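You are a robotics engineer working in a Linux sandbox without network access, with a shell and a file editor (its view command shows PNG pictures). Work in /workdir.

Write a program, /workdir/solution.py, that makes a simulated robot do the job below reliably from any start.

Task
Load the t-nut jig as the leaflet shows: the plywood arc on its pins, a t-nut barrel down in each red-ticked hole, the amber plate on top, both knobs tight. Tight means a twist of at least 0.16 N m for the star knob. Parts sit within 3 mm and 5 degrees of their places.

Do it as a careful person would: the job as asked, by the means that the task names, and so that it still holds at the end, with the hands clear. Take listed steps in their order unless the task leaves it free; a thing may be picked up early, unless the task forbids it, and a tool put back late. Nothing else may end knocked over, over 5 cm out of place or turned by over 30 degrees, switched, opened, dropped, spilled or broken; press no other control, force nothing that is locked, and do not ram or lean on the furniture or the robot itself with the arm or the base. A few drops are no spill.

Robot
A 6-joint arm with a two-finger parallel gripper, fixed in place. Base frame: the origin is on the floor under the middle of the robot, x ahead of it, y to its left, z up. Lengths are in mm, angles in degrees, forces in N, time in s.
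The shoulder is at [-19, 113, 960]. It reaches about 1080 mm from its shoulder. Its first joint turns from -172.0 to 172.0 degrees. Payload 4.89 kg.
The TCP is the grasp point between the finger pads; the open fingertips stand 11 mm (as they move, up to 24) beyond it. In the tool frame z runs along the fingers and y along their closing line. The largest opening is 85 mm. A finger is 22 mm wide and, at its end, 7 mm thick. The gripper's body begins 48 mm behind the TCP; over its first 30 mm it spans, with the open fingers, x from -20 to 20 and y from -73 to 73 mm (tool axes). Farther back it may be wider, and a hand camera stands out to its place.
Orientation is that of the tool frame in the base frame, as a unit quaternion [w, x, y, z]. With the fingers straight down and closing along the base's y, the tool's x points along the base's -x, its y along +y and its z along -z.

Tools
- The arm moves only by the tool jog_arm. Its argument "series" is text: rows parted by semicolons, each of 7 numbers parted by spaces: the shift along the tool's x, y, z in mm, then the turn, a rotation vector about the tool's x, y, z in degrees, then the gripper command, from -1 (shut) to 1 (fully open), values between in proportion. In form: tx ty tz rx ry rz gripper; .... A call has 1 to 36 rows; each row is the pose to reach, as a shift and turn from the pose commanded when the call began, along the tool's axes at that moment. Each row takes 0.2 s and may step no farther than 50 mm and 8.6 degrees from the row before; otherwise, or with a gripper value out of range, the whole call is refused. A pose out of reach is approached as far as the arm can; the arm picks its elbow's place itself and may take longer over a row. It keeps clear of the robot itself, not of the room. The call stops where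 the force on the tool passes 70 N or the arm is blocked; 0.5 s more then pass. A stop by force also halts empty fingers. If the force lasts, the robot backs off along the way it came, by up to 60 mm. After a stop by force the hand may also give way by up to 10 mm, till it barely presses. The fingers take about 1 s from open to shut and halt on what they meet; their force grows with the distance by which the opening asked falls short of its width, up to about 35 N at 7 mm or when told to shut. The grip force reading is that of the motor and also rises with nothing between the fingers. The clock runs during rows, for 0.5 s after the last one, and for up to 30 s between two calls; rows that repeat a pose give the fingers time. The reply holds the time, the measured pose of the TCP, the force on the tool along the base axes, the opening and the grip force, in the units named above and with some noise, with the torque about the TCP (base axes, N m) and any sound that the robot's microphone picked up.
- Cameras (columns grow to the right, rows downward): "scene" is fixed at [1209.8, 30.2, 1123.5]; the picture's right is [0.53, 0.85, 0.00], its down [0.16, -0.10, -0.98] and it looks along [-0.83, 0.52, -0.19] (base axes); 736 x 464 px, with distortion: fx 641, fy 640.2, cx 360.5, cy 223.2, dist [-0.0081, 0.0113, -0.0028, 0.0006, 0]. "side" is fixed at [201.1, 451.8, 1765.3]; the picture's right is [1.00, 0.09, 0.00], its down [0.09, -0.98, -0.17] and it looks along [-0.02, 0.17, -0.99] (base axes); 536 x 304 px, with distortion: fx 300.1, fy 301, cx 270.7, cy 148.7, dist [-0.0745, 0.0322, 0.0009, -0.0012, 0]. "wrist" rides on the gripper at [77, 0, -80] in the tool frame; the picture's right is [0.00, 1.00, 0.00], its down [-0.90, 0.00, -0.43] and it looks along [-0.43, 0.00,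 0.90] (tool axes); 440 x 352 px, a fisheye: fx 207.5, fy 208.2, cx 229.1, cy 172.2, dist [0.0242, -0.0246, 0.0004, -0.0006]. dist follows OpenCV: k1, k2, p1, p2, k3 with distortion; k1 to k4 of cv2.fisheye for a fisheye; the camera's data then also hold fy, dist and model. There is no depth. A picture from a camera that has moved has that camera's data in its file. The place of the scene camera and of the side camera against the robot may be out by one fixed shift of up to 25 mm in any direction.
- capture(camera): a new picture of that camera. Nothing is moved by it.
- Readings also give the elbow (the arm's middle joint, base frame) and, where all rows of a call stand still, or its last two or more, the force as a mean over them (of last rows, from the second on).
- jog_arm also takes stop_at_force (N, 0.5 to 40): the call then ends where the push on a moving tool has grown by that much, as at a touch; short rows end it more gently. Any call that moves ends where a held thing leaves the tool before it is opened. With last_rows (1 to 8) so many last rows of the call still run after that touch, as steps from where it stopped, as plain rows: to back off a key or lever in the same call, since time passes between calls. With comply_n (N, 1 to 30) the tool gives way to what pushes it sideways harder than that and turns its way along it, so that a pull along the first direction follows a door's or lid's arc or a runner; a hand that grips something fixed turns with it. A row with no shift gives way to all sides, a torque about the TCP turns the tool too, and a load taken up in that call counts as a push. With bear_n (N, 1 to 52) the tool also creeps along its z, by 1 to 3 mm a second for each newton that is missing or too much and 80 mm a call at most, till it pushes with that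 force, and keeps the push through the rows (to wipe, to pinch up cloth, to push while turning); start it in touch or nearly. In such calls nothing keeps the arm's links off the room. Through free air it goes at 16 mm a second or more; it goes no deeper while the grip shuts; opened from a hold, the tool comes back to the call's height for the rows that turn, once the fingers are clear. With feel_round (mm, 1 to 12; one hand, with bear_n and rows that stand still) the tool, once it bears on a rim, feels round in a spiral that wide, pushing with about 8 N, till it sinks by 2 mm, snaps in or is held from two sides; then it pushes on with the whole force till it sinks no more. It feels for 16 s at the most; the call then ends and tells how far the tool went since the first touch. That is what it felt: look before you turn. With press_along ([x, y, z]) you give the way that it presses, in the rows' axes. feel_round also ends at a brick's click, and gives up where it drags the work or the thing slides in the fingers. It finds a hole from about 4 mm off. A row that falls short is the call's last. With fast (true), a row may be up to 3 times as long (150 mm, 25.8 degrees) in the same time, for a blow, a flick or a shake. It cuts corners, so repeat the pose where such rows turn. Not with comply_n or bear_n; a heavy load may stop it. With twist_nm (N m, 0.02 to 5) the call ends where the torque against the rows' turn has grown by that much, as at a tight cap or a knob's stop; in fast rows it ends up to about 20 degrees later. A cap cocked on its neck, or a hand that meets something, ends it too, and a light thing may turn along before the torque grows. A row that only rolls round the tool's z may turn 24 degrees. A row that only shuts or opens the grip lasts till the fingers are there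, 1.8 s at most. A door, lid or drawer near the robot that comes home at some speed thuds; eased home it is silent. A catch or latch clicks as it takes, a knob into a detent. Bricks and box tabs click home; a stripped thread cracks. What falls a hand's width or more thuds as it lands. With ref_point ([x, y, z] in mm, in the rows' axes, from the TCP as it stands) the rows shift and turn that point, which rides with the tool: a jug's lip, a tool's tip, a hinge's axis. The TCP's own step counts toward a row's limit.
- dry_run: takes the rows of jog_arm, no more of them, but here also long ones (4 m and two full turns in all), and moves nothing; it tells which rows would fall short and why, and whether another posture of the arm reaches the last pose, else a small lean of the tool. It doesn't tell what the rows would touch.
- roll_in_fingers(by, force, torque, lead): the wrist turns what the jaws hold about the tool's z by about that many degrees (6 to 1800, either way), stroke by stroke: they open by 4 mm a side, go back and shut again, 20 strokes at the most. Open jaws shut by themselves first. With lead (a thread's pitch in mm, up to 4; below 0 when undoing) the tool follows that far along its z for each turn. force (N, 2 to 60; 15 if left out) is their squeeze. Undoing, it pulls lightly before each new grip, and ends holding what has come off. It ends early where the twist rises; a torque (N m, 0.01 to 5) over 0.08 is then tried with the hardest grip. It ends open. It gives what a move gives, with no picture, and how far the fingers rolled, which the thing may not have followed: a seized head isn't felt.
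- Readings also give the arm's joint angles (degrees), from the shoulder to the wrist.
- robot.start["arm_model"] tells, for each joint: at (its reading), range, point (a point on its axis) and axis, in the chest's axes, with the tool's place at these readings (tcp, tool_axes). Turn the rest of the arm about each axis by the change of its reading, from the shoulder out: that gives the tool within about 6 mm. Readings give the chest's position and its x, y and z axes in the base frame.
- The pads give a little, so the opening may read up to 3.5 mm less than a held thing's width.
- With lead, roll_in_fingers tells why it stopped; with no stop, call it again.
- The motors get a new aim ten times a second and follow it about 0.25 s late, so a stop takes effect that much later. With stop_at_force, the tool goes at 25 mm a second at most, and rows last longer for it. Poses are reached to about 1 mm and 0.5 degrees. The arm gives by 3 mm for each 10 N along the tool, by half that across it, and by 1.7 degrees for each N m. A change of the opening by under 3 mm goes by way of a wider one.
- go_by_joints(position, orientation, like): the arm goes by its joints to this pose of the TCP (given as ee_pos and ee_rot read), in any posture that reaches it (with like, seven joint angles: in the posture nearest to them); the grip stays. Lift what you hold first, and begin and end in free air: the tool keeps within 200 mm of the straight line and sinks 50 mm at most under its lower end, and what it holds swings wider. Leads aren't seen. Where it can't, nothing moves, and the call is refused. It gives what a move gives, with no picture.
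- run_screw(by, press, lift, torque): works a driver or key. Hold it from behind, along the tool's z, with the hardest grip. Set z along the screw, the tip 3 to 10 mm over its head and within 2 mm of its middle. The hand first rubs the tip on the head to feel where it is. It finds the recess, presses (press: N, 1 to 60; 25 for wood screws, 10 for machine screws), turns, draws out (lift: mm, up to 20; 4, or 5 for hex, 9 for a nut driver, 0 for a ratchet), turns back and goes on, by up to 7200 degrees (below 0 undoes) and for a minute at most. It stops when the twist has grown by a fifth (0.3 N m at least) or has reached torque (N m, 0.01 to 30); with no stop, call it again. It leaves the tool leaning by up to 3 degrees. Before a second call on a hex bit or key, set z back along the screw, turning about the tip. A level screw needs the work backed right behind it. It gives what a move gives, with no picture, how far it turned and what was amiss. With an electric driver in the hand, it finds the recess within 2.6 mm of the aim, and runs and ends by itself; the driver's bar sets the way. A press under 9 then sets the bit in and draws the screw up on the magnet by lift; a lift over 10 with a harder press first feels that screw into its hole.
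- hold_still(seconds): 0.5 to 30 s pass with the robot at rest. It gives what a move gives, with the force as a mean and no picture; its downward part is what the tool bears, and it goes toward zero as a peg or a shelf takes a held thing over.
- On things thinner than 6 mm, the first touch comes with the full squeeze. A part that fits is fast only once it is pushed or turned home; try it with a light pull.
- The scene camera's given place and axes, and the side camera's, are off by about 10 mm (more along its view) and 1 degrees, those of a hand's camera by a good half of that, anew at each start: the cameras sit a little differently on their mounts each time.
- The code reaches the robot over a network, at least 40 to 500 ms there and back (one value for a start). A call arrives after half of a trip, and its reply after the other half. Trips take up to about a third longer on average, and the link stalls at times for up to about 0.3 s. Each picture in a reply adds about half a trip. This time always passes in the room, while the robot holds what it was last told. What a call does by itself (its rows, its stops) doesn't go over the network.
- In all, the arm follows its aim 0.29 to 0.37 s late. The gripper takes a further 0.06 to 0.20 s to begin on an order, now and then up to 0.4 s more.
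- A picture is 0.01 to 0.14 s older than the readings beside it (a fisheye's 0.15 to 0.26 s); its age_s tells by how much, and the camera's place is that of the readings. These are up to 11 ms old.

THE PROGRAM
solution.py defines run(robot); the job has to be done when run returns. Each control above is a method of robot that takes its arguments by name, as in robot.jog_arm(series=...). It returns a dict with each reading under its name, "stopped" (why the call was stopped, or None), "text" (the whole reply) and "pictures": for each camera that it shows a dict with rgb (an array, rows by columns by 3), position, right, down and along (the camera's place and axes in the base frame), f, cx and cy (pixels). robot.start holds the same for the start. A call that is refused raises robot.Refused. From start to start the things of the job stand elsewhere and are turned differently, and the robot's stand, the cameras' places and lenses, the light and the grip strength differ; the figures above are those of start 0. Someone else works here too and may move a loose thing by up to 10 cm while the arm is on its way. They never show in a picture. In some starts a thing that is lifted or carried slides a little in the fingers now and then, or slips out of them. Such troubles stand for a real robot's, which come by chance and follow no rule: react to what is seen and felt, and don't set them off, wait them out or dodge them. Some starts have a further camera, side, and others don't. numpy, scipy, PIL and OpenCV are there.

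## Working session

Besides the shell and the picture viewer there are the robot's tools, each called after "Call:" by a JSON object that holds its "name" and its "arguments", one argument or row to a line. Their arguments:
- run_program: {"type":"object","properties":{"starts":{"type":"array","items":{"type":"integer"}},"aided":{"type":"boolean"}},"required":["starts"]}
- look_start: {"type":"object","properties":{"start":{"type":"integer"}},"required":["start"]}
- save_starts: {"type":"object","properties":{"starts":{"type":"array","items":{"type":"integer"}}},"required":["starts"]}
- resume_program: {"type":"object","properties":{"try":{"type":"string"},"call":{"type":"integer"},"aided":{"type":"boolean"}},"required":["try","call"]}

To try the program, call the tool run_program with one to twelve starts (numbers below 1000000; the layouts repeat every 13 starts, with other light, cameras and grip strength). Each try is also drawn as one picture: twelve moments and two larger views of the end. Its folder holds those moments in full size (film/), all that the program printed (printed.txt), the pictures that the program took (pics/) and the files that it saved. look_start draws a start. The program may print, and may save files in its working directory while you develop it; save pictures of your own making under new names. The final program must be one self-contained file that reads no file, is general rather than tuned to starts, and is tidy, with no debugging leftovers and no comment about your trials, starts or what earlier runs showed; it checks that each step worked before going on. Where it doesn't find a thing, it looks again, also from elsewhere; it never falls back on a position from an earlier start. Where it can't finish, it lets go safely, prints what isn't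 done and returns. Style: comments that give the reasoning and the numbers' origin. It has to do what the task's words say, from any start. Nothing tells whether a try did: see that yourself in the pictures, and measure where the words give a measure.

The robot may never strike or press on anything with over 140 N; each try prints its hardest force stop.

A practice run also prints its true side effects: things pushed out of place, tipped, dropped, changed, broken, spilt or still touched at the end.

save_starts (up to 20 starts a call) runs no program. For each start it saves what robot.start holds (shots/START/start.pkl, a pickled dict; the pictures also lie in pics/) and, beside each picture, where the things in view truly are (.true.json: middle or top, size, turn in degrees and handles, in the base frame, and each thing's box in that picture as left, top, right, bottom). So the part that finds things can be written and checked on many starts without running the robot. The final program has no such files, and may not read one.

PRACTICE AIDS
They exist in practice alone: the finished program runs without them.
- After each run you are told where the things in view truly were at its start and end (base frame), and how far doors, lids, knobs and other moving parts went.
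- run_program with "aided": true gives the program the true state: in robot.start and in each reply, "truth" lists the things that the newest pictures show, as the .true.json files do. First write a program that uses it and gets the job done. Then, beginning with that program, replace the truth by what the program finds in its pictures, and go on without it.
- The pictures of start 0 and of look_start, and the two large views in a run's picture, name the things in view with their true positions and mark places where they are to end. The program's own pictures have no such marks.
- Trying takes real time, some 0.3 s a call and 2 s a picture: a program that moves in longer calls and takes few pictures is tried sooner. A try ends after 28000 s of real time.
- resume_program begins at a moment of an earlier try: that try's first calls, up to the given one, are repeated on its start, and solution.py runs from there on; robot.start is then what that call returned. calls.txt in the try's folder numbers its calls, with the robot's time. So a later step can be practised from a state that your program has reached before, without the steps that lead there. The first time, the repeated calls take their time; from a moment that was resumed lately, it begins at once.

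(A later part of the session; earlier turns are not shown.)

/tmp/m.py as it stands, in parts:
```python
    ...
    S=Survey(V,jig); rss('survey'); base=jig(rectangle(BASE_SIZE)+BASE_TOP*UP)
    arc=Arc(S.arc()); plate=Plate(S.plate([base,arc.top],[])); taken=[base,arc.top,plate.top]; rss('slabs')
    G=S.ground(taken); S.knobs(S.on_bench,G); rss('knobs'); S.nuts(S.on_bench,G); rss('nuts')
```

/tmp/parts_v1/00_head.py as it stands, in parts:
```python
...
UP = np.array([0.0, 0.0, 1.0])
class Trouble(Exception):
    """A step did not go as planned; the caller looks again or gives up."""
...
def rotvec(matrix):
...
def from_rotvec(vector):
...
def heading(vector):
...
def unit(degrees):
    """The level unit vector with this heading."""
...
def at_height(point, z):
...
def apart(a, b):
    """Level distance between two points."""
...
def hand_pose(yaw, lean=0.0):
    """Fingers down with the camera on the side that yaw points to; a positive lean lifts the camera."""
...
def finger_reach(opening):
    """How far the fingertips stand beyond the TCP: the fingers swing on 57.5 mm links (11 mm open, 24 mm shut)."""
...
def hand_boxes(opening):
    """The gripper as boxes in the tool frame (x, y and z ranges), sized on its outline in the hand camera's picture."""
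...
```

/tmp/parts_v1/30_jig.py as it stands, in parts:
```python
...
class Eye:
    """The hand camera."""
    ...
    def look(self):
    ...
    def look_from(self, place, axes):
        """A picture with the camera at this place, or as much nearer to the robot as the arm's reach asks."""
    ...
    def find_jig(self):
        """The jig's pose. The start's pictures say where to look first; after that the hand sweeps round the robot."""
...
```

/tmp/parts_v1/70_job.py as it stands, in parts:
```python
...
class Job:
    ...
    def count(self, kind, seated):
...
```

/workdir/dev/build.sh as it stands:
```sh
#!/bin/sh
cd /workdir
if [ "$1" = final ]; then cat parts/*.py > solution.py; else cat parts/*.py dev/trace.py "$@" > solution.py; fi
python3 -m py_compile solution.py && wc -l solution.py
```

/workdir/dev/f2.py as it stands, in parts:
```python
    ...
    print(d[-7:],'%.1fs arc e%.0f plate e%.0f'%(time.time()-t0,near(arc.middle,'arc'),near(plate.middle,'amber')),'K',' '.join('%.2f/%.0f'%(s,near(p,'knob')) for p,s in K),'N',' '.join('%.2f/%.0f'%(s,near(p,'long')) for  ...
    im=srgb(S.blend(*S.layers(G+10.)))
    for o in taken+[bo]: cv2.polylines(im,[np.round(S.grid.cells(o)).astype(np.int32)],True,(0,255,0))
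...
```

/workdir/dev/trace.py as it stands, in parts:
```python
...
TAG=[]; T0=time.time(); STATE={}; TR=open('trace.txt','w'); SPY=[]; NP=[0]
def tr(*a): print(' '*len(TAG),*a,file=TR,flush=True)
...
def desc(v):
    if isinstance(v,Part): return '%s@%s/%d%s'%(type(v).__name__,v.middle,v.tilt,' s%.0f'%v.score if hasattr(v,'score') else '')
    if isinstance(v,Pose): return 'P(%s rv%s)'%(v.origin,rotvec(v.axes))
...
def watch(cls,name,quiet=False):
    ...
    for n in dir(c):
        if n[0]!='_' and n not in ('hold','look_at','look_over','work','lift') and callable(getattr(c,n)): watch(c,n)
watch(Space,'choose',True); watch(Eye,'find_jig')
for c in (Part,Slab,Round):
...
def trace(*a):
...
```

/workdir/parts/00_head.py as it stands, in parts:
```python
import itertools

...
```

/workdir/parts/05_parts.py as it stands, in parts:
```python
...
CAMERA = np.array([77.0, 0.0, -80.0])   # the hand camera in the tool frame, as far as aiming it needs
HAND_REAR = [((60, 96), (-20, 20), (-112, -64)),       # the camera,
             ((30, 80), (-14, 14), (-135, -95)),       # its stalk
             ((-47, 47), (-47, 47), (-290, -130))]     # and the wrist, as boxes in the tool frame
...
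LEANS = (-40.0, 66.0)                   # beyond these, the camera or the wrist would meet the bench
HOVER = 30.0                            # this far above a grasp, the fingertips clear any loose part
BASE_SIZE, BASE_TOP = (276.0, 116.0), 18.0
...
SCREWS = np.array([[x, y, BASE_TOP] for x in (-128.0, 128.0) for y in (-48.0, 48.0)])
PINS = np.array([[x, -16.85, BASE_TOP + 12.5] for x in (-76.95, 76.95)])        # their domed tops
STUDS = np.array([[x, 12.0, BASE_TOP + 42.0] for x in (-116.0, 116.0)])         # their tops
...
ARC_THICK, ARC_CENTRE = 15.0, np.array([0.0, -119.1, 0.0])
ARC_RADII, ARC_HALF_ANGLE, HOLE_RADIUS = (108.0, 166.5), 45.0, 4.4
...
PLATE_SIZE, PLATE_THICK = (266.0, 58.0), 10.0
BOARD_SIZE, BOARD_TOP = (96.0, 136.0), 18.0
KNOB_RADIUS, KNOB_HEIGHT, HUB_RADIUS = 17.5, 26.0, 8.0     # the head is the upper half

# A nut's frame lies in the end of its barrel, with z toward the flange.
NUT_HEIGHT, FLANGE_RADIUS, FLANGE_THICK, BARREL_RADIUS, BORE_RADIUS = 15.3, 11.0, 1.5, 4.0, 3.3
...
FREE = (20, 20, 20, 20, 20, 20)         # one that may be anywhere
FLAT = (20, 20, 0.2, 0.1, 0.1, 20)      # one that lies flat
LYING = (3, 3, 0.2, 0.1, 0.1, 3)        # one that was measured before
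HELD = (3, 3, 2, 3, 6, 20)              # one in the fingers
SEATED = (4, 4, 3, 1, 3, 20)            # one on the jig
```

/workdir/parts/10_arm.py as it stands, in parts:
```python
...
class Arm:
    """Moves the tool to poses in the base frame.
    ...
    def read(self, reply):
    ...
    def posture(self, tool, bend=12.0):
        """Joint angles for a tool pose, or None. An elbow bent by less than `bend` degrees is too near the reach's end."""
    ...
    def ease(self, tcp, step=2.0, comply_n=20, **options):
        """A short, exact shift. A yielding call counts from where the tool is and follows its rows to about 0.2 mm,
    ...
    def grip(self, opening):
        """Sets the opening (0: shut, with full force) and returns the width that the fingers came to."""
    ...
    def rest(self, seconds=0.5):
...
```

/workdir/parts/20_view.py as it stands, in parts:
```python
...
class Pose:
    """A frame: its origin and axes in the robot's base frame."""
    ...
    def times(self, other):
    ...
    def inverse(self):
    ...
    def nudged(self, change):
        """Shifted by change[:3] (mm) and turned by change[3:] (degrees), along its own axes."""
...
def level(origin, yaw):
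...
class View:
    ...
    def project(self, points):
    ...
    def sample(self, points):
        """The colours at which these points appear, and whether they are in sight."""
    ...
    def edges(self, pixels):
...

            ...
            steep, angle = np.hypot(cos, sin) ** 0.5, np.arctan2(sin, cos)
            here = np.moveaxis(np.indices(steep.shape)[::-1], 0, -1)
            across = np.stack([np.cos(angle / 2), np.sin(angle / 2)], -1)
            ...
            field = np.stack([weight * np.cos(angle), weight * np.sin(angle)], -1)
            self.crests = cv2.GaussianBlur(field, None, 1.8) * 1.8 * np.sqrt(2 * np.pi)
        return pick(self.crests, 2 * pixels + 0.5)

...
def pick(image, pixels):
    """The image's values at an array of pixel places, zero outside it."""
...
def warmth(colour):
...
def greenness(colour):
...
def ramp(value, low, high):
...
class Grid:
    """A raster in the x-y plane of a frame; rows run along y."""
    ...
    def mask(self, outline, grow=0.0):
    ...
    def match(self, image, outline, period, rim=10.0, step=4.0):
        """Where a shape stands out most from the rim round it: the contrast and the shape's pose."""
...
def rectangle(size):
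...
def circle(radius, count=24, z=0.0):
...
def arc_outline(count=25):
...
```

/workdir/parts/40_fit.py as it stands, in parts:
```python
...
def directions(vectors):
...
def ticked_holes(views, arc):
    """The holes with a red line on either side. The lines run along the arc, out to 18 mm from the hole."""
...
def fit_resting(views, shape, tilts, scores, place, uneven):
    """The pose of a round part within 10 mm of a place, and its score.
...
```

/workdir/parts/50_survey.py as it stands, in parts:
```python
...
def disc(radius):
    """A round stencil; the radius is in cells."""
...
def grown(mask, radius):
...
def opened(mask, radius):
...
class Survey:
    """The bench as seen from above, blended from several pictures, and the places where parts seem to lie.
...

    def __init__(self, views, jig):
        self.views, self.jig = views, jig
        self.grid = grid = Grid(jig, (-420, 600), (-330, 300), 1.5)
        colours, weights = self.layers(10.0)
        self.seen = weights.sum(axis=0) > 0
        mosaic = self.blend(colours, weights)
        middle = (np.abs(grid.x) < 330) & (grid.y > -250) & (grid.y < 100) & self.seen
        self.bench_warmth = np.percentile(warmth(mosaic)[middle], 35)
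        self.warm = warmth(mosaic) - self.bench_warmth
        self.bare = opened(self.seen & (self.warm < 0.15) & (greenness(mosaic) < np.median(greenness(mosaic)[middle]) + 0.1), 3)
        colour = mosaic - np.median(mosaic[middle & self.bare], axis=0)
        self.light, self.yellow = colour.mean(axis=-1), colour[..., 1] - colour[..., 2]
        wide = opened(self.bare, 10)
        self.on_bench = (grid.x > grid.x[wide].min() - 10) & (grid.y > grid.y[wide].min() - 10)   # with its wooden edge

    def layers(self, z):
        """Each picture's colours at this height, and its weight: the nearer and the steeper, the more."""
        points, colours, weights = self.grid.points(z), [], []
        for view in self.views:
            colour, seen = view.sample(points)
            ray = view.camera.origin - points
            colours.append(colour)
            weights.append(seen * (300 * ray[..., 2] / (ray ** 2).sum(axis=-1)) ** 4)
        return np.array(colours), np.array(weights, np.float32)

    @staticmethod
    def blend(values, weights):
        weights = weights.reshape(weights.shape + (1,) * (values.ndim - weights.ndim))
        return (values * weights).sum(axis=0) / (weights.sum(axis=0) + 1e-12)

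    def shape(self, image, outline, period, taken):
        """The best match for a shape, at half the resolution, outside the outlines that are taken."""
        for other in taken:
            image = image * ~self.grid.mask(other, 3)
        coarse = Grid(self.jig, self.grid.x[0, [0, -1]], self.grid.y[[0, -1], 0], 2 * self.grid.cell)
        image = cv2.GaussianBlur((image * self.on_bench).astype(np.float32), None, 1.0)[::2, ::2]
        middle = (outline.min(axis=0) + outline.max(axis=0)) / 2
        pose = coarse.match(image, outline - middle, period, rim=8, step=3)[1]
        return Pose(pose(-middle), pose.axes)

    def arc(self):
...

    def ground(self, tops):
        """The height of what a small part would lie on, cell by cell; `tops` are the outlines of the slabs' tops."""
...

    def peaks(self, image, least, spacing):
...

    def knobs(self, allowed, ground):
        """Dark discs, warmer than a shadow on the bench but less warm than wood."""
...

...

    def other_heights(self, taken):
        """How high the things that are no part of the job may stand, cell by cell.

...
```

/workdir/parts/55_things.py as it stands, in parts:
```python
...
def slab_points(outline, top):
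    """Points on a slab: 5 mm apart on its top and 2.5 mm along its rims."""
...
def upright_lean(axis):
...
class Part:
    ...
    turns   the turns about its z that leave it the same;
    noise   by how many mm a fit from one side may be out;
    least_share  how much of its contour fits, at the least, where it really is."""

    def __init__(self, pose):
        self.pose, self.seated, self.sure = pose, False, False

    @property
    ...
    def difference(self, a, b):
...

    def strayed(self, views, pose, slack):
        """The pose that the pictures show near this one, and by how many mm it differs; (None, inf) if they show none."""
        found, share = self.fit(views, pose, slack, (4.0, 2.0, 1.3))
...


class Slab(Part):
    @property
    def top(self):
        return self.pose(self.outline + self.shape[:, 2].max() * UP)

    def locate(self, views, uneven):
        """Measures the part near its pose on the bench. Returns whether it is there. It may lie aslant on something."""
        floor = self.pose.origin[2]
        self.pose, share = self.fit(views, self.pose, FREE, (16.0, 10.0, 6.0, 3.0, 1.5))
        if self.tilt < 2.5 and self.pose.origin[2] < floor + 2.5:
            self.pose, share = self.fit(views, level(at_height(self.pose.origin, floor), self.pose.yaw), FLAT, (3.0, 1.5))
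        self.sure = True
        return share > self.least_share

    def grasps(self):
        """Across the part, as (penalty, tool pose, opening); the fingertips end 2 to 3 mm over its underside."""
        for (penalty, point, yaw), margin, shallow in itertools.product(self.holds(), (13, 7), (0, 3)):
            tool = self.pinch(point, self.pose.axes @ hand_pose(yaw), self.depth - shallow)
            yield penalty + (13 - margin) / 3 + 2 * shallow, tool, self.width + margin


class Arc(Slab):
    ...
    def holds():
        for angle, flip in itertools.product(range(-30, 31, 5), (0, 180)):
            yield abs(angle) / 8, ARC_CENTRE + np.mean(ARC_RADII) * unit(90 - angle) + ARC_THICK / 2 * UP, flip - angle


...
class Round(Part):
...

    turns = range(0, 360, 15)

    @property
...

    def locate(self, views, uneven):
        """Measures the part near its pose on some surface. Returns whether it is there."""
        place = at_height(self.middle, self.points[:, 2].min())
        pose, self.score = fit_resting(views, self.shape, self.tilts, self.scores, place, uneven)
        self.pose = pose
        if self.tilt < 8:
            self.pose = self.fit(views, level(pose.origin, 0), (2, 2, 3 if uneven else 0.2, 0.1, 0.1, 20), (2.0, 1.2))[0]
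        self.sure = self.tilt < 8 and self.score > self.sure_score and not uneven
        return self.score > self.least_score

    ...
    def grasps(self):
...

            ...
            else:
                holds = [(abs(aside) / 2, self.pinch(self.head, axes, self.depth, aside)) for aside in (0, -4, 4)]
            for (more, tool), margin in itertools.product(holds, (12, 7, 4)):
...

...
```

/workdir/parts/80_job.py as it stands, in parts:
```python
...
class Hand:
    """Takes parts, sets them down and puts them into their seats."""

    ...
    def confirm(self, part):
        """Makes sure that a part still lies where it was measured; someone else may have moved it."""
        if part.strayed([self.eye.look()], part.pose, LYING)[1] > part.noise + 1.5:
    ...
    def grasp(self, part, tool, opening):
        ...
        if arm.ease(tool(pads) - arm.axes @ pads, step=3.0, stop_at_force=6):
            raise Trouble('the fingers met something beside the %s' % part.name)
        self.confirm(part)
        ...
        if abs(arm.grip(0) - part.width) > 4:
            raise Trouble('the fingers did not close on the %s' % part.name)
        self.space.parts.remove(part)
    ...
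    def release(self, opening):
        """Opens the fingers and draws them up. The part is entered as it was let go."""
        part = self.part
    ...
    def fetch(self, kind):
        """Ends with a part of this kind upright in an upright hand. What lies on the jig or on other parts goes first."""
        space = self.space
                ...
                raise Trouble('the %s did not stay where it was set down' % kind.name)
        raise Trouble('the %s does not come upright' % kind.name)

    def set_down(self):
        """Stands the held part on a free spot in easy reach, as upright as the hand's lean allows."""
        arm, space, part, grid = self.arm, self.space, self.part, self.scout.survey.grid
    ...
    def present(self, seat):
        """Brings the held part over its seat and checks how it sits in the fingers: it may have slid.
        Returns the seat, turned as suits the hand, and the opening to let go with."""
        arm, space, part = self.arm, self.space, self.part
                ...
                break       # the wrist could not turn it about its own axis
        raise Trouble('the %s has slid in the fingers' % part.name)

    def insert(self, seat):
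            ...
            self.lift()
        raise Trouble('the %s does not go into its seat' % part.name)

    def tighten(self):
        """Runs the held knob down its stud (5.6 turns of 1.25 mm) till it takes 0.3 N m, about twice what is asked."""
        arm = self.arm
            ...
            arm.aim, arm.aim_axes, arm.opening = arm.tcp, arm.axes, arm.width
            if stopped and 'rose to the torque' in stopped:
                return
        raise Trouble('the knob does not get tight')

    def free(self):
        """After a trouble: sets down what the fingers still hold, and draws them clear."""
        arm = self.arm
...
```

```bash
cd /workdir; cp -r parts /tmp/parts_v2; python3 - <<'E'
s=open('parts/50_survey.py').read()
a=s.index('    def __init__(self, views, jig):'); b=s.index('    def ground(')
s=s[:a]+'''    def __init__(self, views, jig):
        self.views, self.jig = views, jig
        self.grid = grid = Grid(jig, (-420, 600), (-330, 300), 1.5)
        mosaic = self.blend(10.0)
        self.seen = mosaic.any(axis=-1)
        middle = (np.abs(grid.x) < 330) & (grid.y > -250) & (grid.y < 100) & self.seen
        self.bench_warmth = np.percentile(warmth(mosaic)[middle], 35)
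        plain = greenness(mosaic) < np.median(greenness(mosaic)[middle]) + 0.1
        self.bare = opened(self.seen & plain & (self.warm(mosaic) < 0.15), 3)
        self.bench_colour = np.median(mosaic[middle & self.bare], axis=0)
        wide = opened(self.bare, 10)
        self.on_bench = (grid.x > grid.x[wide].min() - 10) & (grid.y > grid.y[wide].min() - 10)   # with its wooden edge

    def warm(self, colour):
        return warmth(colour) - self.bench_warmth

    def blend(self, z, measure=None):
        """The pictures' colours at this height, or what `measure` makes of each; near, steep pictures count most."""
        points, total, weights = self.grid.points(z), 0.0, 1e-12
        for view in self.views:
            colour, seen = view.sample(points)
            ray = view.camera.origin - points
            weight = (seen * (300 * ray[..., 2] / (ray ** 2).sum(axis=-1)) ** 4).astype(np.float32)[..., None]
            total += weight * (colour if measure is None else measure(view, points, colour, seen)[..., None])
            weights += weight
        return total / weights

    def shape(self, measure, heights, outline, period, taken=()):
        """The best match for a slab at any of these heights, outside the outlines that are taken: its pose on the bench."""
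        allowed = self.on_bench.copy()
        for other in taken:
            allowed &= ~self.grid.mask(other, 3)
        coarse = Grid(self.jig, self.grid.x[0, [0, -1]], self.grid.y[[0, -1], 0], 2 * self.grid.cell)
        middle = (outline.min(axis=0) + outline.max(axis=0)) / 2
        images = (cv2.GaussianBlur((measure(self.blend(z)) * allowed).astype(np.float32), None, 1.0) for z in heights)
        matches = (coarse.match(image[::2, ::2], outline - middle, period, rim=8, step=3) for image in images)
        pose = max(matches, key=lambda match: match[0])[1]
        return Pose(pose(-middle), pose.axes)

    def arc(self, heights):
        """The arc is the one part that is both warm and much lighter than the bench."""
        def measure(colour):
            return ramp(self.warm(colour), 0.2, 0.4) * ramp((colour - self.bench_colour).mean(axis=-1), 0.05, 0.25)

        return self.shape(measure, heights, arc_outline(), 360)

    def plate(self, heights, woods, taken):
        """The plate is warm on the bench. Over the base or the arc, whose outlines are given, it is the yellower."""
        over_wood = np.any([self.grid.mask(outline, 3) for outline in woods], axis=0)

        def measure(colour):
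            yellowness = (colour - self.bench_colour) @ [0, 1, -1]
            return np.where(over_wood, ramp(yellowness, 0.38, 0.48), ramp(self.warm(colour), 0.12, 0.35))

        return self.shape(measure, heights, rectangle(PLATE_SIZE), 180, taken)

    def board(self, taken):
        """The wooden board beside the jig."""
        return self.shape(lambda colour: ramp(self.warm(colour), 0.12, 0.35), [10], rectangle(BOARD_SIZE), 180, taken)

'''+s[b:]
a=s.index('    def knobs('); b=s.index('    def other_heights')
s=s[:a]+'''    def density(self, image, radius):
        stencil = disc(radius / self.grid.cell).astype(np.float32)
        return cv2.filter2D(image.astype(np.float32), -1, stencil / stencil.sum())

    def knobs(self, allowed, ground):
        """Dark discs, warmer than a shadow on the bench but less warm than wood."""
        colour = self.blend(ground + KNOB_HEIGHT - 6)
        warm = self.warm(colour)
        dark = ramp(self.bench_colour[2] - colour[..., 2], 0.3, 0.55) * ramp(warm, 0.06, 0.14) * ramp(warm, 0.6, 0.45)
        return self.peaks(self.density(dark * allowed, 13), 0.55, 30)

    def nuts(self, allowed, ground):
        """On the bench, spots full of fine edges: a tipped nut mirrors the bench and shows by little else. A nut
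        gives 0.23 or more, a slab's rim about 0.2. On a slab, spots that are far less warm than the rest of it."""
        cell, radius = self.grid.cell, FLANGE_RADIUS + 1.5

        def edginess(view, points, colour, seen):
            usable = allowed & (ground == 0) & seen & ~grown(self.warm(colour) > 0.42, 3 / cell)
            edges = np.linalg.norm(view.edges(view.project(points)), axis=-1) * usable
            return self.density(edges, radius) / np.sqrt(np.maximum(self.density(usable, radius), 0.5))

        on_bench = self.peaks(cv2.GaussianBlur(self.blend(10.0, edginess), None, 2.0), 0.12, 21)
        warm, cool = self.warm(self.blend(ground + 10)), np.zeros(ground.shape)
        for height in np.unique(ground[ground > 0]):
            slab = (ground == height) & ~grown(ground == 0, 4 / cell) & allowed
            if slab.any():
                cool[slab] = ramp(warm[slab] / np.median(warm[slab]), 0.8, 0.5)
        clear = sum(score > 0.22 for _, score in on_bench)
        return on_bench[:clear] + self.peaks(self.density(cool, radius), 0.15, 21)[:3] + on_bench[clear:]

'''+s[b:]
open('parts/50_survey.py','w').write(s)

s=open('parts/20_view.py').read()
s=s.replace('''            here = np.moveaxis(np.indices(steep.shape)[::-1], 0, -1)''','''            here = np.moveaxis(np.indices(steep.shape, np.float32)[::-1], 0, -1)''')
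s=s.replace("self.crests = cv2.GaussianBlur(field, None, 1.8) * 1.8 * np.sqrt(2 * np.pi)","self.crests = cv2.GaussianBlur(field, None, 1.8) * 4.5      # the blur lowers a line to 1 / 4.5")
open('parts/20_view.py','w').write(s)

s=open('parts/55_things.py').read()
s=s.replace('''        self.pose, self.seated, self.sure = pose, False, False
''','''        self.pose, self.ground = pose, pose.origin[2]
        self.seated, self.sure = False, False
''')
s=s.replace('''    def strayed(self, views, pose, slack):
        """The pose that''','''    def at(self, seat):
        turned = (seat.nudged([0, 0, 0, 0, 0, yaw]) for yaw in self.turns)
        return min(self.difference(self.pose, pose) for pose in turned) < self.noise + 1.5

    def strayed(self, views, pose, slack):
        """The pose that''')
a=s.index('    def locate(self, views, uneven):\n        """Measures the part near its pose on the bench'); b=s.index('    def grasps(self):\n        """Across the part')
s=s[:a]+'''    def locate(self, views, uneven):
        """Measures the part near its pose. Returns whether it is there. On uneven ground it may lie aslant, as high as
        the studs' tops."""
        flat = level(at_height(self.pose.origin, self.ground), self.pose.yaw)
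        fits = [self.fit(views, self.pose, FREE, (16.0, 10.0, 6.0, 3.0, 1.5))]
        if uneven and fits[0][1] < 0.85:
            starts = [flat.nudged([0, 0, z, roll, 0, 0]) for z in range(0, 61, 15) for roll in (-25, 0, 25)]
            fits += [self.fit(views, start, FREE, (10.0, 6.0, 3.0, 1.5)) for start in starts]
        self.pose, self.score = max(fits, key=lambda fit: fit[1])
        self.sure = self.tilt < 2.5 and self.pose.origin[2] < self.ground + 2.5
        if self.sure:
            flat = level(at_height(self.pose.origin, self.ground), self.pose.yaw)
            self.pose, self.score = self.fit(views, flat, FLAT, (3.0, 1.5))
        return self.score > self.least_share

'''+s[b:]
s=s.replace('''class Slab(Part):
    @property''','''class Slab(Part):
    leans = (0,)

    @property''')
s=s.replace("    turns = range(0, 360, 15)\n","    turns, leans = range(0, 360, 15), (0, 2, 4)\n")
s=s.replace("    noise   by how many","    leans   by how many degrees it may lean as it goes into its seat, for the sake of reach;\n    noise   by how many")
s=s.replace("ARC_CENTRE + np.mean(ARC_RADII) * unit(90 - angle)","ARC_CENTRE + (np.mean(ARC_RADII) - 1.5) * unit(90 - angle)")
s=s.replace('''    @staticmethod
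    def holds():
        for angle, flip''','''    @staticmethod
    def holds():
        """The flat pads bridge the hollow side, which puts their middle 1.5 mm inside the arc's."""
        for angle, flip''')
s=s.replace('''                holds = [(abs(aside) / 2, self.pinch(self.head, axes, self.depth, aside)) for aside in (0, -4, 4)]''','''                holds = [(abs(aside) / 2 + 2 * shallow, self.pinch(self.head, axes, self.depth - shallow, aside))
                         for aside in (0, -4, 4) for shallow in (0, 2)]''')
s=s.replace('''        place = at_height(self.middle, self.points[:, 2].min())
        pose, self.score = fit_resting(views, self.shape, self.tilts, self.scores, place, uneven)
        self.pose = pose
        if self.tilt < 8:
            self.pose = self.fit(views, level(pose.origin, 0), (2, 2, 3 if uneven else 0.2, 0.1, 0.1, 20), (2.0, 1.2))[0]
        self.sure = self.tilt < 8 and self.score > self.sure_score and not uneven
''','''        place = at_height(self.middle, self.ground)
        self.pose, self.score = fit_resting(views, self.shape, self.tilts, self.scores, place, uneven)
        if self.tilt < 8:
            self.pose = self.fit(views, level(self.pose.origin, 0), (2, 2, 3 if uneven else 0.2, 0.1, 0.1, 20), (2.0, 1.2))[0]
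        self.sure = self.tilt < 8 and self.score > self.sure_score and abs(self.pose.origin[2] - self.ground) < 2
''')
open('parts/55_things.py','w').write(s)
E
cat > parts/70_scout.py <<'E'


# ------------------------------------------------------------------------------------------------ finding the parts

class Scout:
    """Looks for the parts and keeps the space's list of them true."""

    def __init__(self, eye, jig, space):
        self.eye, self.jig, self.space = eye, jig, space
        self.base = jig(rectangle(BASE_SIZE) + BASE_TOP * UP)
        self.board = None           # the wooden board beside the jig; like the base, as the outline of its top
        self.grid = None            # the survey's raster,
        self.open_bench = None      # and its cells on which a part can lie
        self.empty = []             # places that looked like a part from afar, but not from near

    def look_at(self, target, views, distance):
        """A close picture of a place, about 26 degrees off the vertical and from another side than the views so far."""
        sights, options = [directions(view.camera.origin - target) for view in views], []
        for yaw, lean, aside in itertools.product(range(0, 360, 20), range(-30, 31, 15), (0, 45)):
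            axes = hand_pose(yaw, lean)
            tool = Pose(target - axes @ [aside, 0, distance], axes)
            sight = directions(tool(CAMERA) - target)
            slant, *others = np.degrees(np.arccos(np.clip(np.array([UP] + sights) @ sight, -1, 1)))
            effort = np.linalg.norm(rotvec(self.eye.arm.axes.T @ axes)) / 200 + abs(lean) / 30
            options.append((sum(max(0, 35 - angle) for angle in others) / 10 + abs(slant - 26) / 10 + effort, tool, 85.0))
        self.space.travel(*self.space.choose(options, least=12, wanted=12, rises=(0,)))
        return self.eye.look()

    def look_over(self, part, distance=75.0):
        views = []
        for sight in part.sights:
            views.append(self.look_at(part.pose(sight), views, distance))
        return views

    def measure(self, part, uneven=False):
        """Measures a loose part from near, and in doubt from nearer still. One that is not there is struck off."""
        try:
            # A slab that lies on the jig may be 60 mm higher than the survey has it.
            views = self.look_over(part, 125.0 if uneven and isinstance(part, Slab) else 75.0)
            found = part.locate(views, uneven)
            if not part.sure and (found or isinstance(part, Round)):
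                for sight in itertools.islice(itertools.cycle(part.sights), 3):
                    views.append(self.look_at(part.pose(sight), views, 55.0))
                found = part.locate(views, uneven)
        except Trouble as trouble:
            print('What may be the %s cannot be looked at: %s.' % (part.name, trouble))
            found = False
        if not found:
            self.space.parts.remove(part)
        return found

    def overview(self):
        """Takes the hand up over the jig."""
        self.space.travel(Pose(self.jig((0, -120, 200)), hand_pose(self.jig.yaw - 90, -8)), 85.0)

    def take_stock(self):
        """Forgets the loose parts, surveys the bench and measures them anew. Returns whether the kit is complete."""
        jig, space = self.jig, self.space
        self.overview()
        stands = [(-270, -240), (-270, 0), (-60, 0), (-60, -240), (150, -240), (150, 0), (350, 0), (350, -240)]
        survey = Survey([self.eye.look_from(jig((x, y, 270)), hand_pose(jig.yaw - 90, -8)) for x, y in stands], jig)
        space.parts = space.known(Part, seated=True)
        self.find_slabs(survey)
        self.find_small_parts(survey)
        return all(len(space.known(kind)) == kind.number for kind in (Arc, Nut, Plate, Knob))

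    def find_slabs(self, survey):
        space, first = self.space, self.board is None
        heights = [10] if first else [10, 30, 50]       # after a mishap, a slab may lie on the jig
        if not space.known(Arc):
            space.parts.append(Arc(survey.arc(heights)))
        if not space.known(Plate):
            woods = [self.base, space.known(Arc)[0].top]
            space.parts.append(Plate(survey.plate(heights, woods, woods if first else [self.board])))
        if first:
            self.map_others(survey, [self.base] + [slab.top for slab in space.known(Slab)])
        for slab in space.known(Slab, seated=False):
            self.measure(slab, uneven=not first)

    def map_others(self, survey, taken):
        """Enters the things that are no part of the job."""
        grid, board = survey.grid, survey.board(taken)
        self.grid, self.board = grid, board(rectangle(BOARD_SIZE) + BOARD_TOP * UP)
        heights = survey.other_heights(taken + [self.board])
        tops = grid.points(heights)[::3, ::3][heights[::3, ::3] > 0]
        self.space.others = np.vstack([tops, board(slab_points(rectangle(BOARD_SIZE), BOARD_TOP))])
        self.open_bench = survey.on_bench & ~grown(heights > 0, 5) & (grid.x < 480)     # beyond lies another job's kit

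    def find_small_parts(self, survey):
        space, grid, allowed = self.space, self.grid, self.open_bench.copy()
        ground = survey.ground([self.base, self.board] + [slab.top for slab in space.known(Slab)])
        for steel in self.jig(np.vstack([SCREWS, PINS])):
            allowed &= ~grid.mask(steel + circle(7.0))
        for kind, search in ((Knob, survey.knobs), (Nut, survey.nuts)):
            for part in space.known(Round):
                allowed &= ~grid.mask(part.middle + circle(part.head_width / 2 + (2 if part.seated else 10)))
            places = [place for place, _ in search(allowed, ground)]
            ranks = [rank + 3 * sum(apart(place, other) < 10 for other in self.empty) for rank, place in enumerate(places)]
            for index in np.argsort(ranks)[:kind.number - len(space.known(kind)) + 5]:
                if len(space.known(kind)) < kind.number:
                    near = ground[grid.mask(places[index] + circle(kind.head_width / 2 + 4))]
                    part = kind(level(places[index] + np.median(near) * UP, 0))
                    space.parts.append(part)
                    if not self.measure(part, uneven=near.max() > 0):
                        self.empty.append(places[index])

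    def clearance(self, part, above):
        """A function that tells how far points are, seen from above, from whatever else stands higher than `above`
        and from the bench's edge; below zero inside."""
        grid, points = self.grid, self.space.points(but=part)
        taken = np.zeros(grid.x.shape, bool)
        cells = np.round(grid.cells(points[points[:, 2] > above])).astype(int)
        taken[tuple(np.clip(cells[:, ::-1], 0, np.array(taken.shape) - 1).T)] = True
        free = self.open_bench & grown(~grown(taken, 3), 3)
        gaps = grid.cell * (ndimage.distance_transform_edt(free) - ndimage.distance_transform_edt(~free)).astype(np.float32)
        return lambda places: pick(gaps, grid.cells(places))
E
cat > parts/80_hand.py <<'E'


# ------------------------------------------------------------------------------------------------ handling the parts

def leaned(pose, degrees):
    """A pose with its top tipped toward the robot; a hand that leans so reaches 4 mm farther for each degree."""
    return Pose(pose.origin, from_rotvec(degrees * np.cross(unit(heading(pose.origin)), UP)) @ pose.axes)


class Hand:
    """Takes parts, sets them down and puts them into their seats."""

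    def __init__(self, arm, scout):
        self.arm, self.scout, self.eye, self.space = arm, scout, scout.eye, scout.space
        self.part, self.held = None, None       # the part in the fingers, and its pose in the tool frame
        self.tried = []                         # the tool poses of all grasps so far

    def hold(self, part, held):
        self.part, self.held = part, held
        self.space.load = None if part is None else np.array([held(part.shape).min(axis=0), held(part.shape).max(axis=0)]).T

    def confirm(self, part):
        """Makes sure that a part still lies where it was measured; someone else may have moved it."""
        if part.strayed([self.eye.look()], part.pose, LYING)[1] > part.noise + 1.5:
            self.scout.empty.append(part.middle)
            raise Trouble('the %s is not where it was measured' % part.name)

    def plan(self, part, least=0.7):
        """The best grasp of a part. One that was tried at the same place before has failed, so others come first."""
        tried = [tool for tool in self.tried if apart(tool.origin, part.middle) < 100]

        def repeats(tool):
            return sum(np.linalg.norm(tool.origin - other.origin) < 2 and abs(tool.axes[:, 1] @ other.axes[:, 1]) > 0.99 for other in tried)

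        options = [(penalty + 8 * repeats(tool), tool, opening) for penalty, tool, opening in part.grasps() if repeats(tool) < 2]
        return self.space.choose(options, but=part, least=least)

    def grasp(self, part, tool, opening):
        arm = self.arm
        self.space.travel(backed(tool, HOVER), opening)
        self.confirm(part)
        self.tried.append(tool)
        pads = np.array([0, 0, finger_reach(part.width) - 4])
        if arm.ease(tool(pads) - arm.axes @ pads, step=3.0, stop_at_force=6):
            raise Trouble('the fingers met something beside the %s' % part.name)
        self.confirm(part)
        # The closing pads centre the part between them and square it to themselves.
        planned, (x, _, z) = tool.inverse().times(part.pose), arm.tool.local(part.pose.origin)
        if abs(arm.grip(0) - part.width) > 4:
            raise Trouble('the fingers did not close on the %s' % part.name)
        self.space.parts.remove(part)
        self.hold(part, Pose([x, planned.origin[1], z], planned.axes))

    def lift(self):
        above = backed(self.arm.tool, HOVER)
        if self.arm.posture(above, bend=5.0) is not None:
            self.arm.ease(above.origin, step=5.0)

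    def release(self, opening):
        """Opens the fingers and draws them up. The part is entered as it was let go."""
        part = self.part
        part.pose = self.arm.tool.times(self.held)
        self.arm.grip(opening)
        self.hold(None, None)
        self.space.parts.append(part)
        self.lift()
        return part

    def fetch(self, kind):
        """Ends with a part of this kind upright in an upright hand."""
        space = self.space

        def order(part):        # what lies on the jig is in the way, and goes first
            return 10 * part.tilt + apart(part.middle, self.arm.chest) - 3000 * (part.points[:, 2].min() > space.floor + 6)

        for _ in range(8):
            loose = sorted(space.known(kind, seated=False), key=order)
            if not loose:
                raise Trouble('no %s was found' % kind.name)
            for part in loose:
                with contextlib.suppress(Trouble):
                    grasp = self.plan(part)
                    break
            else:
                self.shove(loose[0])
                continue
            self.grasp(part, *grasp)
            self.lift()
            if abs(upright_lean(self.held.axes[:, 2])) < 5:
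                return
            self.set_down()
            self.find_again(part, space.floor)
        raise Trouble('the %s does not come upright' % kind.name)

    def find_again(self, part, ground):
        """Measures a part that the hand has just left, and that may have settled or toppled."""
        place = part.pose.origin if isinstance(part, Slab) else part.middle
        part.pose, part.ground = level(at_height(place, ground), part.pose.yaw), ground
        if not self.scout.measure(part, uneven=isinstance(part, Slab) or ground > self.space.floor + 2):
            raise Trouble('the %s did not stay where it was left' % part.name)

    def shove(self, part):
        """Pushes a part that lies too close to something with the shut fingers, just as far as makes room to take it."""
        arm, space, start = self.arm, self.space, part.pose
        low = max(part.points[:, 2].min(), space.floor)
        clearance, options = self.scout.clearance(part, low + 3), []
        needed = min(clearance(part.points).min(), 3.0) - 2.0
        for bearing in start.yaw + np.arange(0, 360, 90 if isinstance(part, Slab) else 30):
            frame, ahead = level(at_height(part.middle, low + 3 + finger_reach(0)), bearing), unit(bearing)
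            local = frame.local(part.points)
            rear = local[np.abs(local[:, 1]) < 11, 0].min()
            # The pair of fingers is 15 mm thick and 22 mm wide; its wide side pushes straighter.
            pushers = [(2 * (half > 8), Pose(frame([rear - half - 4, 0, 0]), hand_pose(bearing + yaw)), 0.0)
                       for yaw, half in ((90, 7.5), (-90, 7.5), (0, 11.0), (180, 11.0))]
            with contextlib.suppress(Trouble):
                tool, _ = space.choose(pushers, least=1.5)
                for distance in range(15, 151, 15):
                    end = Pose(tool.origin + (distance + 4) * ahead, tool.axes)
                    part.pose = Pose(start.origin + distance * ahead, start.axes)
                    if clearance(part.points).min() < needed:
                        break
                    space.choose([(0, end, 0.0)], but=part, least=1.5)
                    with contextlib.suppress(Trouble):
                        self.plan(part, least=4.5)
                        options.append((distance, tool, end, part.pose))
                        break
            part.pose = start
        if not options:
            raise Trouble('the fingers find no room at the %s' % part.name)
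        _, tool, end, goal = min(options, key=lambda option: option[0])
        space.travel(raised(tool, HOVER), 0.0)
        self.confirm(part)
        if arm.ease(tool.origin, step=3.0, stop_at_force=6) or arm.ease(end.origin, step=4.0, stop_at_force=12):
            raise Trouble('the %s does not slide' % part.name)
        arm.ease(arm.tcp + 3 * directions(tool.origin - end.origin))
        self.lift()
        part.pose = goal
        self.find_again(part, part.ground)

    def set_down(self):
        """Stands the held part on a free spot in easy reach, as upright as the hand's lean allows."""
        arm, space, part, grid = self.arm, self.space, self.part, self.scout.grid
        spots = grid.points()[::16, ::16][grid.x[::16, ::16] < 360]
        spots = spots[np.linalg.norm((spots - arm.chest)[:, :2], axis=1) < 900]
        lean = np.clip(upright_lean(self.held.axes[:, 2]), *LEANS)
        clearance, options = self.scout.clearance(None, space.floor), []
        for yaw in self.scout.jig.yaw + np.arange(0, 360, 30):
            hand = Pose([0, 0, 0], hand_pose(yaw, lean))
            points = hand(self.held(part.shape))
            lowest = min(points[:, 2].min(), underside(hand, hand_boxes(part.width) + HAND_REAR) - 2)
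            tcps = spots - at_height(points.mean(axis=0), lowest)
            options += [(apart(tcp, arm.tcp) / 200 + max(0, 50 - room) / 5, Pose(tcp, hand.axes), part.width + 10)
                        for tcp, room in zip(tcps, clearance(tcps[:, None] + points[::5]).min(axis=1)) if room > 6]
        tool, opening = space.choose(options, least=4)
        space.travel(raised(tool, HOVER))
        if not arm.ease(tool.origin + 4 * UP, step=3.0, stop_at_force=6):
            arm.ease(tool.origin - 2 * UP, step=1.0, stop_at_force=3)
        self.release(opening)

    def over(self, part, held, seat):
        """The tool pose and the opening that suit a part in its seat best."""
        seats = [(lean, leaned(seat, lean).nudged([0, 0, 0, 0, 0, yaw])) for lean in part.leans for yaw in part.turns]
        return self.space.choose([(2 * lean + penalty, pose.times(held.inverse()), part.width + margin)
                                  for lean, pose in seats for penalty, margin in ((0, 10), (1.5, 6))], but=part)

    def present(self, seat, tolerance):
        """Brings the held part over its seat and checks how it sits in the fingers: it may have slid.
        Returns the opening to let go with."""
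        arm, part = self.arm, self.part
        for _ in range(3):
            tool, opening = self.over(part, self.held, seat)
            self.space.travel(raised(tool, part.entry + 20))
            found, shift = part.strayed([self.eye.look()], arm.tool.times(self.held), HELD)
            if shift < tolerance:
                return opening
            if found is None or isinstance(part, Knob):     # a knob must be on the wrist's axis to be turned
                break
            self.hold(part, arm.tool.inverse().times(found))
        raise Trouble('the %s has slid in the fingers' % part.name)

    def insert(self, seat):
        """Lowers the held part into its seat. Where it lands on a rim instead, it is tried again a little to the side,
        and a smaller shift in the fingers is believed. Returns the opening to let go with."""
        arm, part = self.arm, self.part
        for tolerance, offsets in ((2, np.zeros((2, 3))), (1, circle(0.8, 6)), (1, circle(1.6, 10))):
            opening = self.present(seat, tolerance * part.noise)
            for place in seat.origin + offsets:
                arm.ease(place + (part.entry + 2.5) * UP - arm.axes @ self.held.origin, step=3.0, stop_at_force=10)
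                arm.ease(place - 2.5 * UP - arm.axes @ self.held.origin, step=1.0, comply_n=2, stop_at_force=6)
                if arm.tool(self.held.origin)[2] < seat.origin[2] + 2.5:
                    return opening
                arm.ease(arm.tcp + 2.5 * UP)
            self.lift()
        raise Trouble('the %s does not go into its seat' % part.name)

    def tighten(self):
        """Runs the held knob down its stud (5.6 turns of 1.25 mm) till it takes 0.3 N m, about twice what is asked."""
        arm = self.arm
        for _ in range(5):
            stopped = arm.read(arm.robot.roll_in_fingers(by=1800, force=20, torque=0.3, lead=1.25))['stopped']
            arm.aim, arm.aim_axes, arm.opening = arm.tcp, arm.axes, arm.width
            if stopped and 'rose to the torque' in stopped:
                return
        raise Trouble('the knob does not get tight')

    def put(self, kind, seat):
        """Puts a part of this kind into its seat, unless a mishap has left one there, and returns it."""
        loose = self.space.known(kind, seated=False)
        if kind is not Knob:
            for part in loose:
                if part.at(seat):
                    return part
            self.fetch(kind)
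            return self.release(self.insert(seat))
        # A knob on the stud may have taken the thread, so it is never pulled at.
        started = [knob for knob in loose if any(knob.at(raised(seat, height)) for height in (0, 3.5, THREAD))]
        if started:
            knob = started[0]
            nominal = knob.pinch(knob.head, hand_pose(knob.pose.yaw), knob.depth).inverse().times(knob.pose)
            self.grasp(knob, *self.over(knob, nominal, at_pose(seat, knob)))
        else:
            self.fetch(Knob)
            self.insert(raised(seat, THREAD))
        self.tighten()
        return self.release(self.arm.opening)

    def free(self):
        """After a trouble: sets down what the fingers still hold, and draws them clear."""
        arm = self.arm
        arm.rest()
        if self.part and arm.width > self.part.width - 4 and arm.opening == 0:
            self.lift()
            self.set_down()
        else:
            self.hold(None, None)
            arm.grip(min(arm.width + 8, 85.0))
            self.lift()
E
sed -i 's/at_pose(seat, knob)/Pose(at_height(seat.origin, knob.pose.origin[2]))/' parts/80_hand.py
rm parts/80_job.py; cat > parts/90_job.py <<'E'


# ------------------------------------------------------------------------------------------------ the job

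class Job:
    def __init__(self, arm):
        eye = Eye(arm)
        self.jig = eye.find_jig()
        self.space = Space(arm, self.jig)
        self.scout = Scout(eye, self.jig, self.space)
        self.hand = Hand(arm, self.scout)
        self.mapped = False     # whether all loose parts lie where the space has them, as far as is known

    @staticmethod
    def sits(part, views):
        """Whether the pictures show a part in its seat."""
        return part.strayed(views, part.pose, SEATED)[1] < part.noise + 1.5

    def load(self, kind, seat):
        """Puts a part of this kind into its seat and checks it there. After a trouble, the bench is surveyed anew."""
        for _ in range(8):
            try:
                if not self.mapped:
                    self.hand.free()
                    self.mapped = self.scout.take_stock()
                part = self.hand.put(kind, seat)
                part.pose = seat
                if not self.sits(part, self.scout.look_over(part) if kind is not Nut else [self.scout.eye.look()]):
                    raise Trouble('the %s does not sit right' % kind.name)
                part.seated = True
                return part
            except Trouble as trouble:
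                print('Looking again: %s.' % trouble)
                self.mapped = False
        raise Trouble('the %s could not be loaded' % kind.name)

    def load_nuts(self, arc):
        """Fills the ticked holes, and looks at all nuts once more before the plate covers them."""
        holes = ticked_holes(self.scout.look_over(arc), arc.pose)
        if len(holes) != Nut.number:
            holes = ticked_holes(self.scout.look_over(arc, 55.0), arc.pose)
        if not holes:
            raise Trouble('the arc shows no red ticks')
        seats = [Pose(arc.pose(hole - Nut.entry * UP), self.jig.axes) for hole in holes]
        for _ in range(3):
            for seat in seats:
                if not any(nut.at(seat) for nut in self.space.known(Nut, seated=True)):
                    self.load(Nut, seat)
            views = self.scout.look_over(arc)
            strays = [nut for nut in self.space.known(Nut, seated=True) if not self.sits(nut, views)]
            if not strays:
                return
            for nut in strays:
                nut.seated = self.mapped = False
        raise Trouble('the t-nuts do not stay in their holes')

    def work(self):
        jig = self.jig
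        self.load_nuts(self.load(Arc, Pose(jig(BASE_TOP * UP), jig.axes)))
        flanges = BASE_TOP + ARC_THICK + NUT_HEIGHT - Nut.entry
        self.load(Plate, Pose(jig(at_height(STUDS.mean(axis=0), flanges)), jig.axes))
        for stud in STUDS:
            self.load(Knob, Pose(jig(at_height(stud, flanges + PLATE_THICK)), jig.axes))

    def missing(self):
        counts = [(kind.number - len(self.space.known(kind, seated=True)), kind.name) for kind in (Arc, Nut, Plate, Knob)]
        return ', '.join('%d x %s' % count for count in counts if count[0] > 0)


def run(robot):
    try:
        job = Job(Arm(robot))
    except Trouble as trouble:
        print('Nothing is loaded: %s.' % trouble)
        return
    try:
        job.work()
    except Trouble as trouble:
        print('Not finished: %s. Still to be loaded: %s.' % (trouble, job.missing()))
        with contextlib.suppress(Trouble):
            job.hand.free()
    with contextlib.suppress(Trouble):
        job.scout.overview()
E
sed -i 's/^import itertools/import contextlib\nimport itertools/' parts/00_head.py
python3 - <<'E'
s=open('/workdir/parts/05_parts.py').read()
s=s.replace("# the head is the upper half\n","# the head is the upper half\nTHREAD = 7.0                            # how far a knob runs down its stud\n")
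open('/workdir/parts/05_parts.py','w').write(s)
s=open('/workdir/dev/f2.py').read()
s=s.replace("arc=Arc(S.arc()); plate=Plate(S.plate([base,arc.top],[]))","HS=[10,30,50] if k else [10]; arc=Arc(S.arc(HS)); plate=Plate(S.plate(HS,[base,arc.top],[]))").replace("S.blend(*S.layers(G+10.))","S.blend(G+10.)")
open('/workdir/dev/f2.py','w').write(s)
s=open('/tmp/m.py').read().replace("S.arc()","S.arc([10,30,50])").replace("S.plate([base","S.plate([10,30,50],[base")
open('/tmp/m.py','w').write(s)
E
python3 /tmp/m.py
```

```text
import peak 91 now 91 1.2s
load peak 102 now 103 1.3s
spot peak 127 now 112 2.5s
survey peak 189 now 145 3.8s
slabs peak 194 now 143 15.4s
knobs peak 197 now 154 16.3s
nuts peak 283 now 283 20.2s
survey peak 283 now 283 20.8s
slabs peak 283 now 283 31.7s
knobs peak 283 now 283 32.3s
nuts peak 285 now 285 35.7s
```

```bash
cd /workdir; grep -h -B1 "< sits" runs/014_*/trace.txt | grep strayed | python3 -c "
import sys,re,collections
D=collections.defaultdict(list)
for l in sys.stdin:
    z=float(re.search(r'of P\(\[ *\S+ +\S+ +([\d.]+)',l)[1]); m=re.search(r'\) ([\d.]+)\] of',l); D['A' if z<762 else 'N' if z<775 else 'P' if z<786 else 'K'].append(float(m[1]) if m else 99)
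for k,v in D.items(): print(k,sorted(v)[::-1][:12])
"
cat > dev/drop.py <<'E'

# ---- dev only: opens the fingers in mid-carry, to practise the recoveries
BUDGET={'Arc':1,'Nut':2,'Plate':1,'Knob':1}; HANDS=[]; RNG=[]
_hi=Hand.__init__
def _init(self,*a): _hi(self,*a); HANDS.append(self); RNG.append(np.random.default_rng(int(abs(self.eye.mount[0])*1e6)))
Hand.__init__=_init
_jog=Arm.jog
def _dropjog(self,poses,**o):
    h=HANDS[0] if HANDS else None
    if h and h.part and 'present' in TAG and not o and len(poses)>=4:
        k=type(h.part).__name__; rng=RNG[0]
        if BUDGET[k]>0 and rng.random()<(0.35 if k=='Nut' else 0.7):
            BUDGET[k]-=1; n=len(poses); j=int(min(n-1,n*rng.random()**0.6))
            rows=[np.r_[self.aim_axes.T@(t-self.aim),rotvec(self.aim_axes.T@a),-1 if i<j else min(1,(h.part.width+14)/42.5-1)] for i,(t,a) in enumerate(poses)]
            tr('DROP',k,j,n)
            self.read(self.robot.jog_arm(series='; '.join(' '.join('%.3f'%v for v in r) for r in rows+rows[-1:]*2)))
            r=self.read(self.robot.jog_arm(series='0 0 0 0 0 0 -1; 0 0 0 0 0 0 -1')); r['stopped']='stopped in row 1: dev drop; x'; return r
    return _jog(self,poses,**o)
Arm.jog=_dropjog
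E
python3 - <<'E'
s=open('/workdir/dev/trace.py').read()
s=s.replace("('hold','look_at','look_over','work','lift')","('hold','look_at','look_over','work','lift','sits','missing','clearance','over','plan','find_slabs','find_small_parts')")
s=s.replace("watch(Space,'choose',True); ","watch(Hand,'over',True); ")
s=s.replace("' s%.0f'%v.score","' s%.2f'%v.score")
open('/workdir/dev/trace.py','w').write(s)
E
sh dev/build.sh dev/drop.py
```

```text
A [0.7, 0.64, 0.49, 0.48, 0.43, 0.41, 0.38, 0.36, 0.22, 0.2]
N [1.04, 1.01, 1.0, 1.0, 0.92, 0.85, 0.84, 0.82, 0.81, 0.79, 0.78, 0.75]
P [2.24, 1.96, 1.96, 1.94, 1.29, 0.72]
K [0.98, 0.98, 0.97, 0.9, 0.89, 0.87, 0.84, 0.7, 0.48, 0.42, 0.16]
1793 solution.py
```

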